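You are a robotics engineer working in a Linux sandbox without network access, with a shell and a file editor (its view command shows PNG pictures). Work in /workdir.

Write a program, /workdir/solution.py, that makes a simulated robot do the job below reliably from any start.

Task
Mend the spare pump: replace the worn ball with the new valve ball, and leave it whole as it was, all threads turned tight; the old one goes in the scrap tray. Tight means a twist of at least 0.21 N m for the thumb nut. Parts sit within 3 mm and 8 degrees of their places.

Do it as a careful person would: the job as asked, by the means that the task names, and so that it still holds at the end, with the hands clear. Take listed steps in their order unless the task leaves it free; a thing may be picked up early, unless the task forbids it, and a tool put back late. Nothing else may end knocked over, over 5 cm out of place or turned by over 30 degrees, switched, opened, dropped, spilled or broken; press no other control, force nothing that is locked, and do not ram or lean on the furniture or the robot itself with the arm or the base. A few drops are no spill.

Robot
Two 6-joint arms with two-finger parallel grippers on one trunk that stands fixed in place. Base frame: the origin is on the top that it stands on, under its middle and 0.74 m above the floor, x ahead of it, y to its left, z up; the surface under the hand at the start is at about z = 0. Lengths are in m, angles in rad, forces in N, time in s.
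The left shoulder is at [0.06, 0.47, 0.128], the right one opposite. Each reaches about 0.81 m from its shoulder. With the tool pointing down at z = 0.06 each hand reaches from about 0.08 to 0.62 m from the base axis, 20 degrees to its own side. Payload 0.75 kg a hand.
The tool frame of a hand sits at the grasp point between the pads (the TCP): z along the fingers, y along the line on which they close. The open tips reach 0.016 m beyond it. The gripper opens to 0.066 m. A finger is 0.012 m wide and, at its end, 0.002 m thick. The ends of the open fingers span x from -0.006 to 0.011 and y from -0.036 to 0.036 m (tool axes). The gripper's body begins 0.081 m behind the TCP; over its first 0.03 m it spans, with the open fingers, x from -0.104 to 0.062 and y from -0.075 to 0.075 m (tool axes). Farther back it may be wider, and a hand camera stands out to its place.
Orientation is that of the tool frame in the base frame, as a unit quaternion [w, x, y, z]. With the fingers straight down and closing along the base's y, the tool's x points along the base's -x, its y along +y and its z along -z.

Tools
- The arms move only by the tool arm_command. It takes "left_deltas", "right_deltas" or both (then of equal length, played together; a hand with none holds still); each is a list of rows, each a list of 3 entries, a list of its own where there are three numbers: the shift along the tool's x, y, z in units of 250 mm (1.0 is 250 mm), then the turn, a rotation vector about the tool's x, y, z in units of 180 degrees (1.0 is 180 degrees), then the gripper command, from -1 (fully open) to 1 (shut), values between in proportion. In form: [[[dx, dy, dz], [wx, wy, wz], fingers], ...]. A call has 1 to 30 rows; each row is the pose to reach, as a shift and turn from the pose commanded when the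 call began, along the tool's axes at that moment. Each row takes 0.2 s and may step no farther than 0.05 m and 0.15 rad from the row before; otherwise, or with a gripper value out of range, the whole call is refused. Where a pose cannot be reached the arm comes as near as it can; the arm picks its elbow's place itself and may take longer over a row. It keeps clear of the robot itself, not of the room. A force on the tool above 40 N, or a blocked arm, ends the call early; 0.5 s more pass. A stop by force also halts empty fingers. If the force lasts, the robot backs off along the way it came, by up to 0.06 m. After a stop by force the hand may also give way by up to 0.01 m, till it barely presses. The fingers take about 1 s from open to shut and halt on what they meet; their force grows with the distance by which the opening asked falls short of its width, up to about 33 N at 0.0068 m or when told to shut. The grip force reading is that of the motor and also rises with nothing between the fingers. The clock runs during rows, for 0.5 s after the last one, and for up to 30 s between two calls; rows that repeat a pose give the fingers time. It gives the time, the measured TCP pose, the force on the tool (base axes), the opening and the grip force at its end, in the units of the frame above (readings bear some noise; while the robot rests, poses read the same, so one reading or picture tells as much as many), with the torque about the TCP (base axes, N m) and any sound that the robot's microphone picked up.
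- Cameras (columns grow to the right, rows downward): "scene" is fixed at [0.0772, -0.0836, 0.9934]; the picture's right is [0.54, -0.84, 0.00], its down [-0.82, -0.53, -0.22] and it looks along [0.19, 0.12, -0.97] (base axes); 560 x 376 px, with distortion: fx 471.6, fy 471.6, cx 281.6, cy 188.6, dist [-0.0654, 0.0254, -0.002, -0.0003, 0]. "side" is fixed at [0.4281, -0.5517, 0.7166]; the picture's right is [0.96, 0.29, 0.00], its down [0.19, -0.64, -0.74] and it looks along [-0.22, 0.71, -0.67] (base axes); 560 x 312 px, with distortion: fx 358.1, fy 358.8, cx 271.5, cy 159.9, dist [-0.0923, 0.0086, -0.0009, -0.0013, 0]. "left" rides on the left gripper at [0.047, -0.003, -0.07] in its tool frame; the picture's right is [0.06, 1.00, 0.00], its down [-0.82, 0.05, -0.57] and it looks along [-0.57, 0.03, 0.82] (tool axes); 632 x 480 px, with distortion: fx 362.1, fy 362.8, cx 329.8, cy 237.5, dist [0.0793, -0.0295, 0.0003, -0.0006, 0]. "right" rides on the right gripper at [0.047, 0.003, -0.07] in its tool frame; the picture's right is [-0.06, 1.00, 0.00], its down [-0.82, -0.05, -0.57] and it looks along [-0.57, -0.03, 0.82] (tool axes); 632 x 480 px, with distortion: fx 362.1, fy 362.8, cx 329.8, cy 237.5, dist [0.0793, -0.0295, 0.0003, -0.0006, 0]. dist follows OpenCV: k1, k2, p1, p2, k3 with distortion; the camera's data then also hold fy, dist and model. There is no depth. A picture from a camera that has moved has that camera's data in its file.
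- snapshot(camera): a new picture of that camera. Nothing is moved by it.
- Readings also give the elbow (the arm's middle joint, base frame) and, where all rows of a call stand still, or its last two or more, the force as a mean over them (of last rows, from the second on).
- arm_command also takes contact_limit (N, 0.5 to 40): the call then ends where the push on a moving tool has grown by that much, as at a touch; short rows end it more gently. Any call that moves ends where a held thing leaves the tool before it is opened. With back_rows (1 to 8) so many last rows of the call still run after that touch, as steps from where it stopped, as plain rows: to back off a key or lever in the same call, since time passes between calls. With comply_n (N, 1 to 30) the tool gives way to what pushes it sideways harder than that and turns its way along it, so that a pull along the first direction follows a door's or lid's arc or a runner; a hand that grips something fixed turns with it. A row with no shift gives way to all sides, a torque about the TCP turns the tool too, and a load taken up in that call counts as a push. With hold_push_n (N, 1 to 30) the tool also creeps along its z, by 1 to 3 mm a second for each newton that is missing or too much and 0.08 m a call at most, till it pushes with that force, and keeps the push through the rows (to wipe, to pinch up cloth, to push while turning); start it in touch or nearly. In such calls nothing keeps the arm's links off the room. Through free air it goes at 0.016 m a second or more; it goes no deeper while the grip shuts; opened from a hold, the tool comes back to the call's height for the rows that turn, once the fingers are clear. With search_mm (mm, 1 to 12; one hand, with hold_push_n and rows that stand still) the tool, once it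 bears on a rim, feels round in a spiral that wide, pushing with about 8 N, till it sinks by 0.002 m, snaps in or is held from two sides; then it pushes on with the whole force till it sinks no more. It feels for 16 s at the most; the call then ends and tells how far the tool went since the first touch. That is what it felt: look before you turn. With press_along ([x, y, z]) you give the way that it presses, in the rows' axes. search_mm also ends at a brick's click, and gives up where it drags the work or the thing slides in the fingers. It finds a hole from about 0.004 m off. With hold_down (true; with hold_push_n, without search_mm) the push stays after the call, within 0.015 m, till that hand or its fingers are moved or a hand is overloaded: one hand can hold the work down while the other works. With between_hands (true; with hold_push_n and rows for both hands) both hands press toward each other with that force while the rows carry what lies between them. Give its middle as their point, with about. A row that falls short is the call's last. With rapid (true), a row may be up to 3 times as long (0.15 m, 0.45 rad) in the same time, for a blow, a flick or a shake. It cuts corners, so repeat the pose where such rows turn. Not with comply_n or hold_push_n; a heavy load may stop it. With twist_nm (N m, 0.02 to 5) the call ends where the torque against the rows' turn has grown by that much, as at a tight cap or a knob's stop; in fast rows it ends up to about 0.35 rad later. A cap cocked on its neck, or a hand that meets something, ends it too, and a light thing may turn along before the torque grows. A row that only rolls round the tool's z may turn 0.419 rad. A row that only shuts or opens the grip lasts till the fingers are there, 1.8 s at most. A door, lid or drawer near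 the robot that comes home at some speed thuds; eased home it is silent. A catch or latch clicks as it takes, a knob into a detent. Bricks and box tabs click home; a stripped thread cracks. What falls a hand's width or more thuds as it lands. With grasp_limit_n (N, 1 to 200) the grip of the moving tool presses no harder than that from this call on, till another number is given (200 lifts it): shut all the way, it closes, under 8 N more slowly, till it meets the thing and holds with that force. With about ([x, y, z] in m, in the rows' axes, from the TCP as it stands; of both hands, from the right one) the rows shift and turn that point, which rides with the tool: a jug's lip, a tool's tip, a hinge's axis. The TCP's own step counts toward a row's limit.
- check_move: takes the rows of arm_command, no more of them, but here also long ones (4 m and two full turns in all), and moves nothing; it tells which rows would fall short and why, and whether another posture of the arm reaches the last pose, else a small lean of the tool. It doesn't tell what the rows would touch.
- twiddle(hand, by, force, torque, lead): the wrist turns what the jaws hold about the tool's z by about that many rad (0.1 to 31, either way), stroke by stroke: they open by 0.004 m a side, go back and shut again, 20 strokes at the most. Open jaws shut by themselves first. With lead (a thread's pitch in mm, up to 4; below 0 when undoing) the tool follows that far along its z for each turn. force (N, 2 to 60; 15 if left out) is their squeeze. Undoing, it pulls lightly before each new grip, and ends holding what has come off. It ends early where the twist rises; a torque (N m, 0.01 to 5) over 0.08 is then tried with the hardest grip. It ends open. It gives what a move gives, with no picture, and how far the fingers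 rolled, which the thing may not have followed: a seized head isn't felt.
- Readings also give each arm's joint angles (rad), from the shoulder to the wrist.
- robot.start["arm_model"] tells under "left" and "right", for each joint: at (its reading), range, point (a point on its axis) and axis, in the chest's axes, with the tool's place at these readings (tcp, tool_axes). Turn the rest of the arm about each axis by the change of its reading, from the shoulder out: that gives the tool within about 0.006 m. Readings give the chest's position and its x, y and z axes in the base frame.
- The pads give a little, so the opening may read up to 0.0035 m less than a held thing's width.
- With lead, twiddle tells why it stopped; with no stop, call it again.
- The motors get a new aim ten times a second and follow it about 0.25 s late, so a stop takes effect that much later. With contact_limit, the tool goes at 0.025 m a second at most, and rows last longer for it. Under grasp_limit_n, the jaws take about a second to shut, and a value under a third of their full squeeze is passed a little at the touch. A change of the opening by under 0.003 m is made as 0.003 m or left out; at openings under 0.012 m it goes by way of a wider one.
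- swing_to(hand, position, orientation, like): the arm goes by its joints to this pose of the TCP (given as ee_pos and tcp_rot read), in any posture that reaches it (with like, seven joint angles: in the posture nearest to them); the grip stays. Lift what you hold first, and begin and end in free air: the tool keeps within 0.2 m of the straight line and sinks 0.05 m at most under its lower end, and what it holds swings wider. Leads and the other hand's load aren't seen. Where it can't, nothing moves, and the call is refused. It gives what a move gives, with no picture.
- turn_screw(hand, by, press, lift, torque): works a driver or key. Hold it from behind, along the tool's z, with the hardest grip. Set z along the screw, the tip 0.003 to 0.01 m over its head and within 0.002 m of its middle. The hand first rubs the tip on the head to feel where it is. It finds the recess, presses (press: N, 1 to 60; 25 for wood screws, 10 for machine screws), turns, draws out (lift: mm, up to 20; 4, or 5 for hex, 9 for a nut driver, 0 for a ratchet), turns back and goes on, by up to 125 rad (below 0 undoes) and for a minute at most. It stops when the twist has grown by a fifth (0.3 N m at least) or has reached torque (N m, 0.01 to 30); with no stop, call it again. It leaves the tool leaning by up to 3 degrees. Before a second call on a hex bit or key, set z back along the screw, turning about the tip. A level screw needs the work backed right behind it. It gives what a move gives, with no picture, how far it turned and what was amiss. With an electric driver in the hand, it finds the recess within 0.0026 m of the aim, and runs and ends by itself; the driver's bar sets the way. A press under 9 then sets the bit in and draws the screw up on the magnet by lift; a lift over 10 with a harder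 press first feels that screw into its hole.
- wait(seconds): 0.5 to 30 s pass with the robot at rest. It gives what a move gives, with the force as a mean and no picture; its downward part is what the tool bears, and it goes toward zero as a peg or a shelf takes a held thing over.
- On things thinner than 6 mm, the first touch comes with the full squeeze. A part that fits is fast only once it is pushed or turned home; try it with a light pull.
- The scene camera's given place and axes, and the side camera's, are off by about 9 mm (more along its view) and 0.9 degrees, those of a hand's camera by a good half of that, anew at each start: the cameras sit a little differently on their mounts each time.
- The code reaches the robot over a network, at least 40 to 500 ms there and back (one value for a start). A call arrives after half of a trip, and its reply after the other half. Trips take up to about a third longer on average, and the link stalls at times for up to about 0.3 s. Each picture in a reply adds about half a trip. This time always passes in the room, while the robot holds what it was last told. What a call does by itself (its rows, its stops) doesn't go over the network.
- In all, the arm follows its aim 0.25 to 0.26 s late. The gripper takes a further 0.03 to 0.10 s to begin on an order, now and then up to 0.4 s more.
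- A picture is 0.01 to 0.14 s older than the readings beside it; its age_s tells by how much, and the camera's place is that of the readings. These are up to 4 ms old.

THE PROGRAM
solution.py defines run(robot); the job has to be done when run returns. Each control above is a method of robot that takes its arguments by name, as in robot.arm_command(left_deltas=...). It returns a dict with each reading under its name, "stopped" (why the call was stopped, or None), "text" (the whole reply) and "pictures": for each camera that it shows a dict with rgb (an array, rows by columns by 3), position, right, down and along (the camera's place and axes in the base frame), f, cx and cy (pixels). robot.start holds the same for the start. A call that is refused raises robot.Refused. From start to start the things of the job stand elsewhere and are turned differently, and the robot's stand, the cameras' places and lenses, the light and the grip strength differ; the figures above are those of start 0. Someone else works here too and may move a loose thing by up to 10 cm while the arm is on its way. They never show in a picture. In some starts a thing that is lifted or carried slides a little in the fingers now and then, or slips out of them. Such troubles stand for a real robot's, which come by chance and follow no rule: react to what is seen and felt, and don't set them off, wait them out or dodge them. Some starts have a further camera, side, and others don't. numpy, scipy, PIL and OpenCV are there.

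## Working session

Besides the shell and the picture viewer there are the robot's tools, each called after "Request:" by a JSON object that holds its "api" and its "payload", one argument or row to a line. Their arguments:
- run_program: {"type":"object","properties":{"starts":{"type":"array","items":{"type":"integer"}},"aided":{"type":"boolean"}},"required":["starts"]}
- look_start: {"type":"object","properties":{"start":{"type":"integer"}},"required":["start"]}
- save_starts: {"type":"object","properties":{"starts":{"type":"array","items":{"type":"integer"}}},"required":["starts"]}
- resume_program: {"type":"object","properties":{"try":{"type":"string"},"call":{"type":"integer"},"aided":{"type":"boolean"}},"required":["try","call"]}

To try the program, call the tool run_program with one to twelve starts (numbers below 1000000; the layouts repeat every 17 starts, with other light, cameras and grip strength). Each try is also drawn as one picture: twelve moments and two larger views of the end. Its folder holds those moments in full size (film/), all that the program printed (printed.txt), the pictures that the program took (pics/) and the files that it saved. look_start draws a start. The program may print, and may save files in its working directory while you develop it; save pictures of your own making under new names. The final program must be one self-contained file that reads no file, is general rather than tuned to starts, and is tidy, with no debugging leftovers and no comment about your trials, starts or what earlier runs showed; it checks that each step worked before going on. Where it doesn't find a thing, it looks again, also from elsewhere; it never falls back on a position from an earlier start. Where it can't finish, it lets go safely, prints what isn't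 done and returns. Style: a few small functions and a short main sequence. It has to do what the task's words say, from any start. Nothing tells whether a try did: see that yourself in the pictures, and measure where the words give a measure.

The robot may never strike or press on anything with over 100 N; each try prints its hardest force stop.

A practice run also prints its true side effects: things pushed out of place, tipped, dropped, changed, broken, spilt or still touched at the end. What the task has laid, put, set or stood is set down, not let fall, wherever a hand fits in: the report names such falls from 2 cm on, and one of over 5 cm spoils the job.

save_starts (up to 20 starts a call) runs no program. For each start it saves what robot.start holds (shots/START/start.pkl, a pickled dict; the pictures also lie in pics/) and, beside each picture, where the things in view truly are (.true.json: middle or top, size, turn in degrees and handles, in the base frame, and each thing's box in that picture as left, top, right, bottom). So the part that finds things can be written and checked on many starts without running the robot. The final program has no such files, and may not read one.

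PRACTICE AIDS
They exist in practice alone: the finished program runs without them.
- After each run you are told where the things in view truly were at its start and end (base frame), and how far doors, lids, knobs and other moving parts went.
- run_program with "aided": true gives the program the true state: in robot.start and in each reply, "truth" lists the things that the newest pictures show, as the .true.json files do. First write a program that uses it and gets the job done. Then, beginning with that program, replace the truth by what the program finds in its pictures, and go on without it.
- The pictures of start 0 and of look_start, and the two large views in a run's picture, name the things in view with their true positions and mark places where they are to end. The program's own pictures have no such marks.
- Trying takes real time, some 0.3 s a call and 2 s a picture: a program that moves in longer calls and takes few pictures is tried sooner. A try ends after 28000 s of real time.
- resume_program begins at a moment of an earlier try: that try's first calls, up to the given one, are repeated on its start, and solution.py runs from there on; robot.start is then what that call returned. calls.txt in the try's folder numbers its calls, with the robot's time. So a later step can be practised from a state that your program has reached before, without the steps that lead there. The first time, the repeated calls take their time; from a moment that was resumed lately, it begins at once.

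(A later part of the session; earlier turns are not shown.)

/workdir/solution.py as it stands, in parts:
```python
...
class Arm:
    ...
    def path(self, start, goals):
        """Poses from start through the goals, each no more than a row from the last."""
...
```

View /workdir/runs/043_start268/film.png

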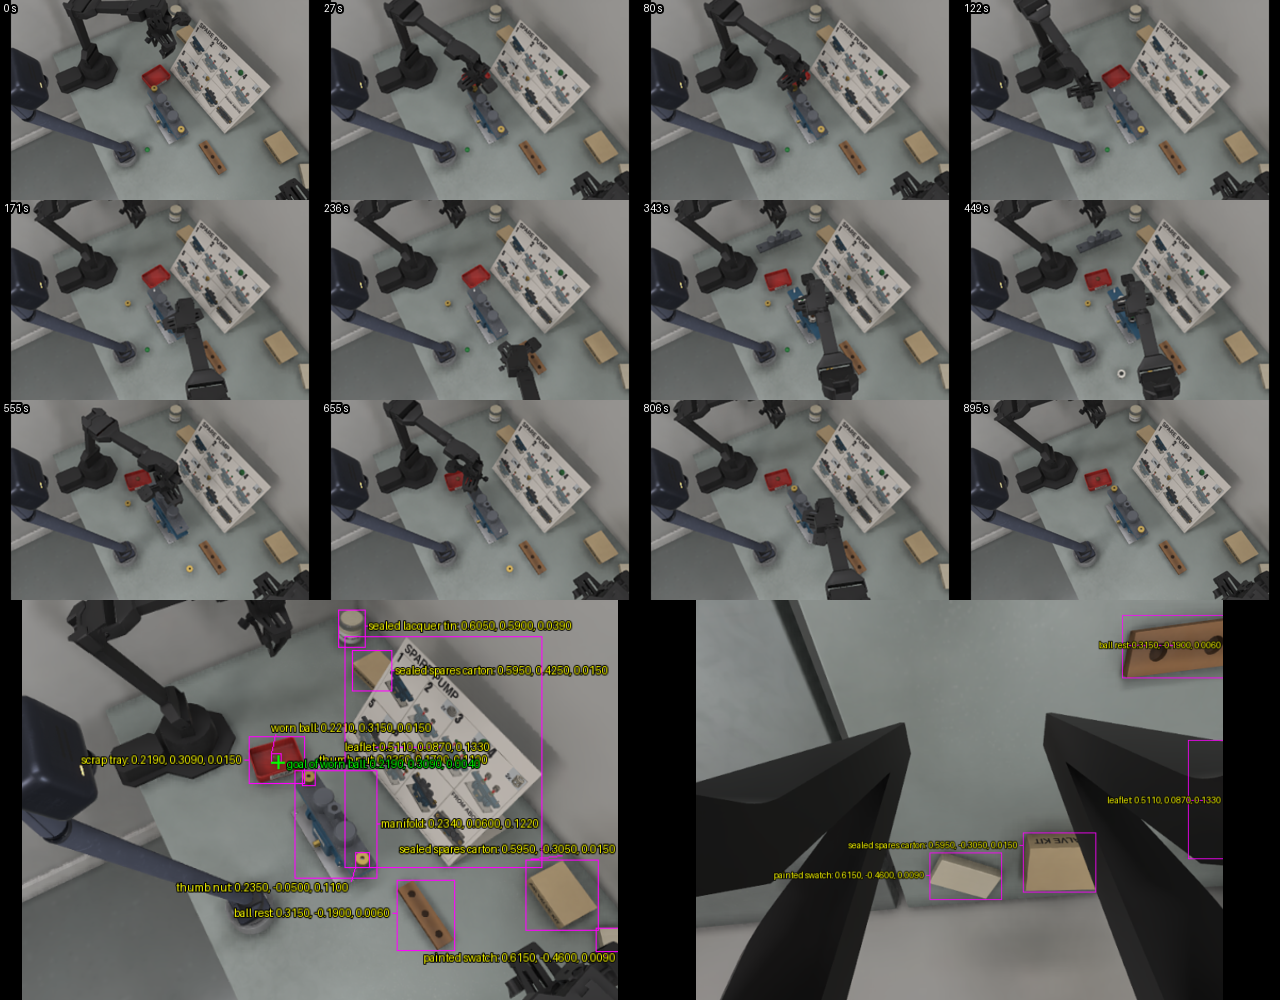

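```bash
cd /workdir && sed -n 188,206p runs/043_start268/calls.txt | tr '\n' ';'; ls runs/043_start268/pics | grep png | awk -F_ '$1>=175 && $1<=232' | tr '\n' ' '; python3 - <<'P'
import cv2,numpy as np,glob
d='runs/043_start268/pics/'
fs=[d+n for n in('175_scene.png','199_scene.png','231_scene.png')]
hand=[f for f in sorted(glob.glob(d+'*.png')) if 'scene' not in f and 190<=int(f[len(d):][:3])<=206][:3]
ims=[]
for f in fs+hand:
    im=cv2.resize(cv2.imread(f),(520,360)); cv2.putText(im,f[len(d):],(4,16),0,0.5,(0,255,255),1); ims.append(im)
while len(ims)%3: ims.append(ims[0]*0)
cv2.imwrite('view/b.jpg',np.vstack([np.hstack(ims[i:i+3]) for i in range(0,len(ims),3)]))
P
```

```text
188 311.9 s arm_command;189 312.9 s arm_command;190 313.8 s arm_command;191 314.8 s arm_command;192 315.7 s arm_command;193 316.7 s arm_command;194 319.1 s arm_command;195 320.2 s arm_command;196 320.5 s snapshot;197 325.0 s arm_command;198 325.3 s snapshot;199 330.1 s arm_command;200 330.4 s snapshot;201 332.7 s arm_command;202 332.9 s snapshot;203 337.6 s arm_command;204 341.8 s arm_command;205 342.1 s snapshot;206 343.2 s arm_command;175_scene.png 177_left.png 179_left.png 195_left.png 199_scene.png 201_left.png 203_left.png 206_left.png 211_left.png 213_left.png 216_left.png 229_left.png 231_scene.png 
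```

View /workdir/view/a.jpg

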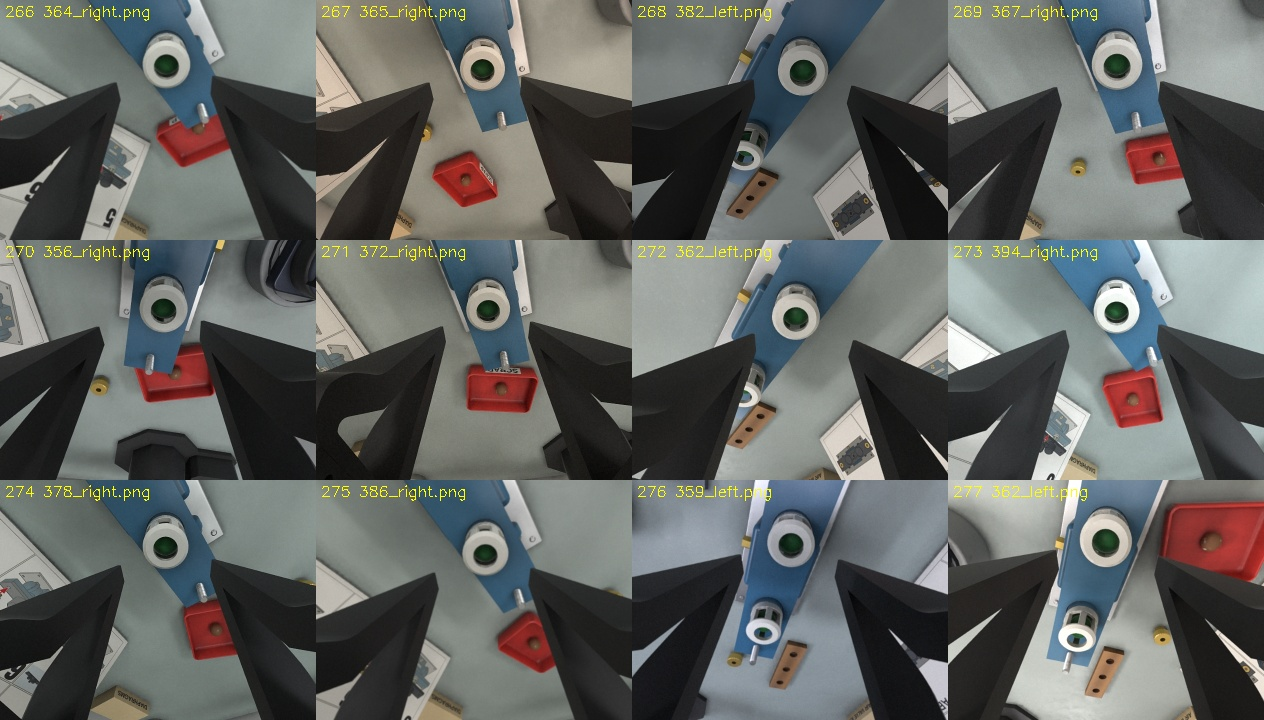

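```bash
cd /workdir && cmp solution.py final_043.py && echo same; python3 - <<'P'
import cv2,numpy as np,glob,os
rows=[]
for s,last in((269,367),(274,378)):
    fs=[f for f in sorted(glob.glob(f'runs/043_start{s}/pics/*.png')) if 'scene' not in f and 'side' not in f and int(os.path.basename(f)[:3])<=last][-3:]
    ims=[]
    for f in fs:
        im=cv2.resize(cv2.imread(f),(420,320)); cv2.putText(im,f'{s} '+os.path.basename(f),(4,16),0,0.5,(0,255,255),1); ims.append(im)
    rows.append(np.hstack(ims))
cv2.imwrite('view/c.jpg',np.vstack(rows))
P
```

```text
same
```

View /workdir/view/b.jpg

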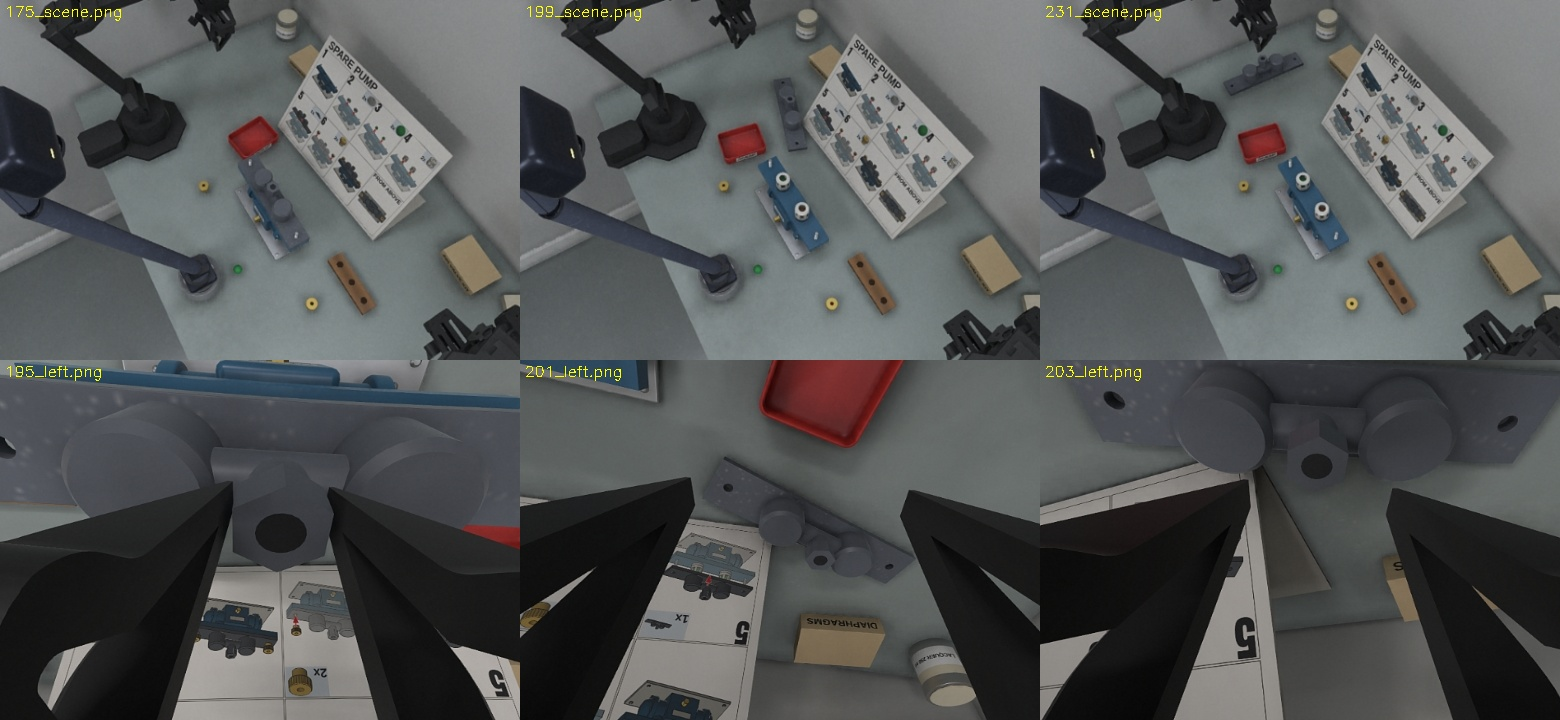

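View /workdir/view/c.jpg

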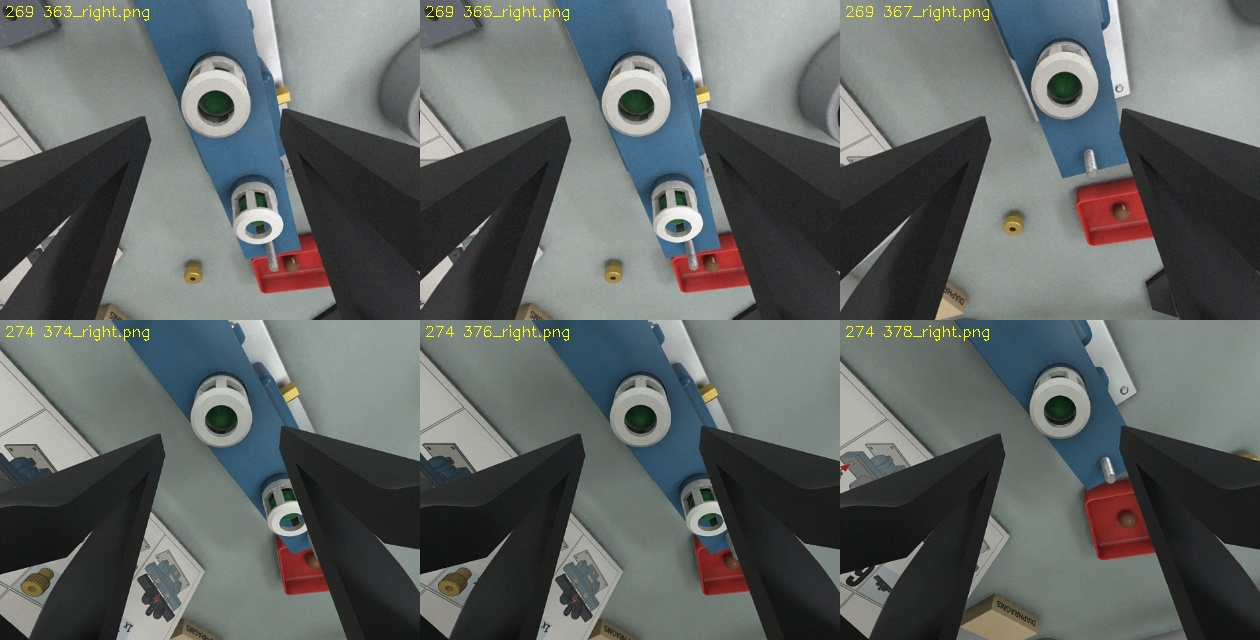

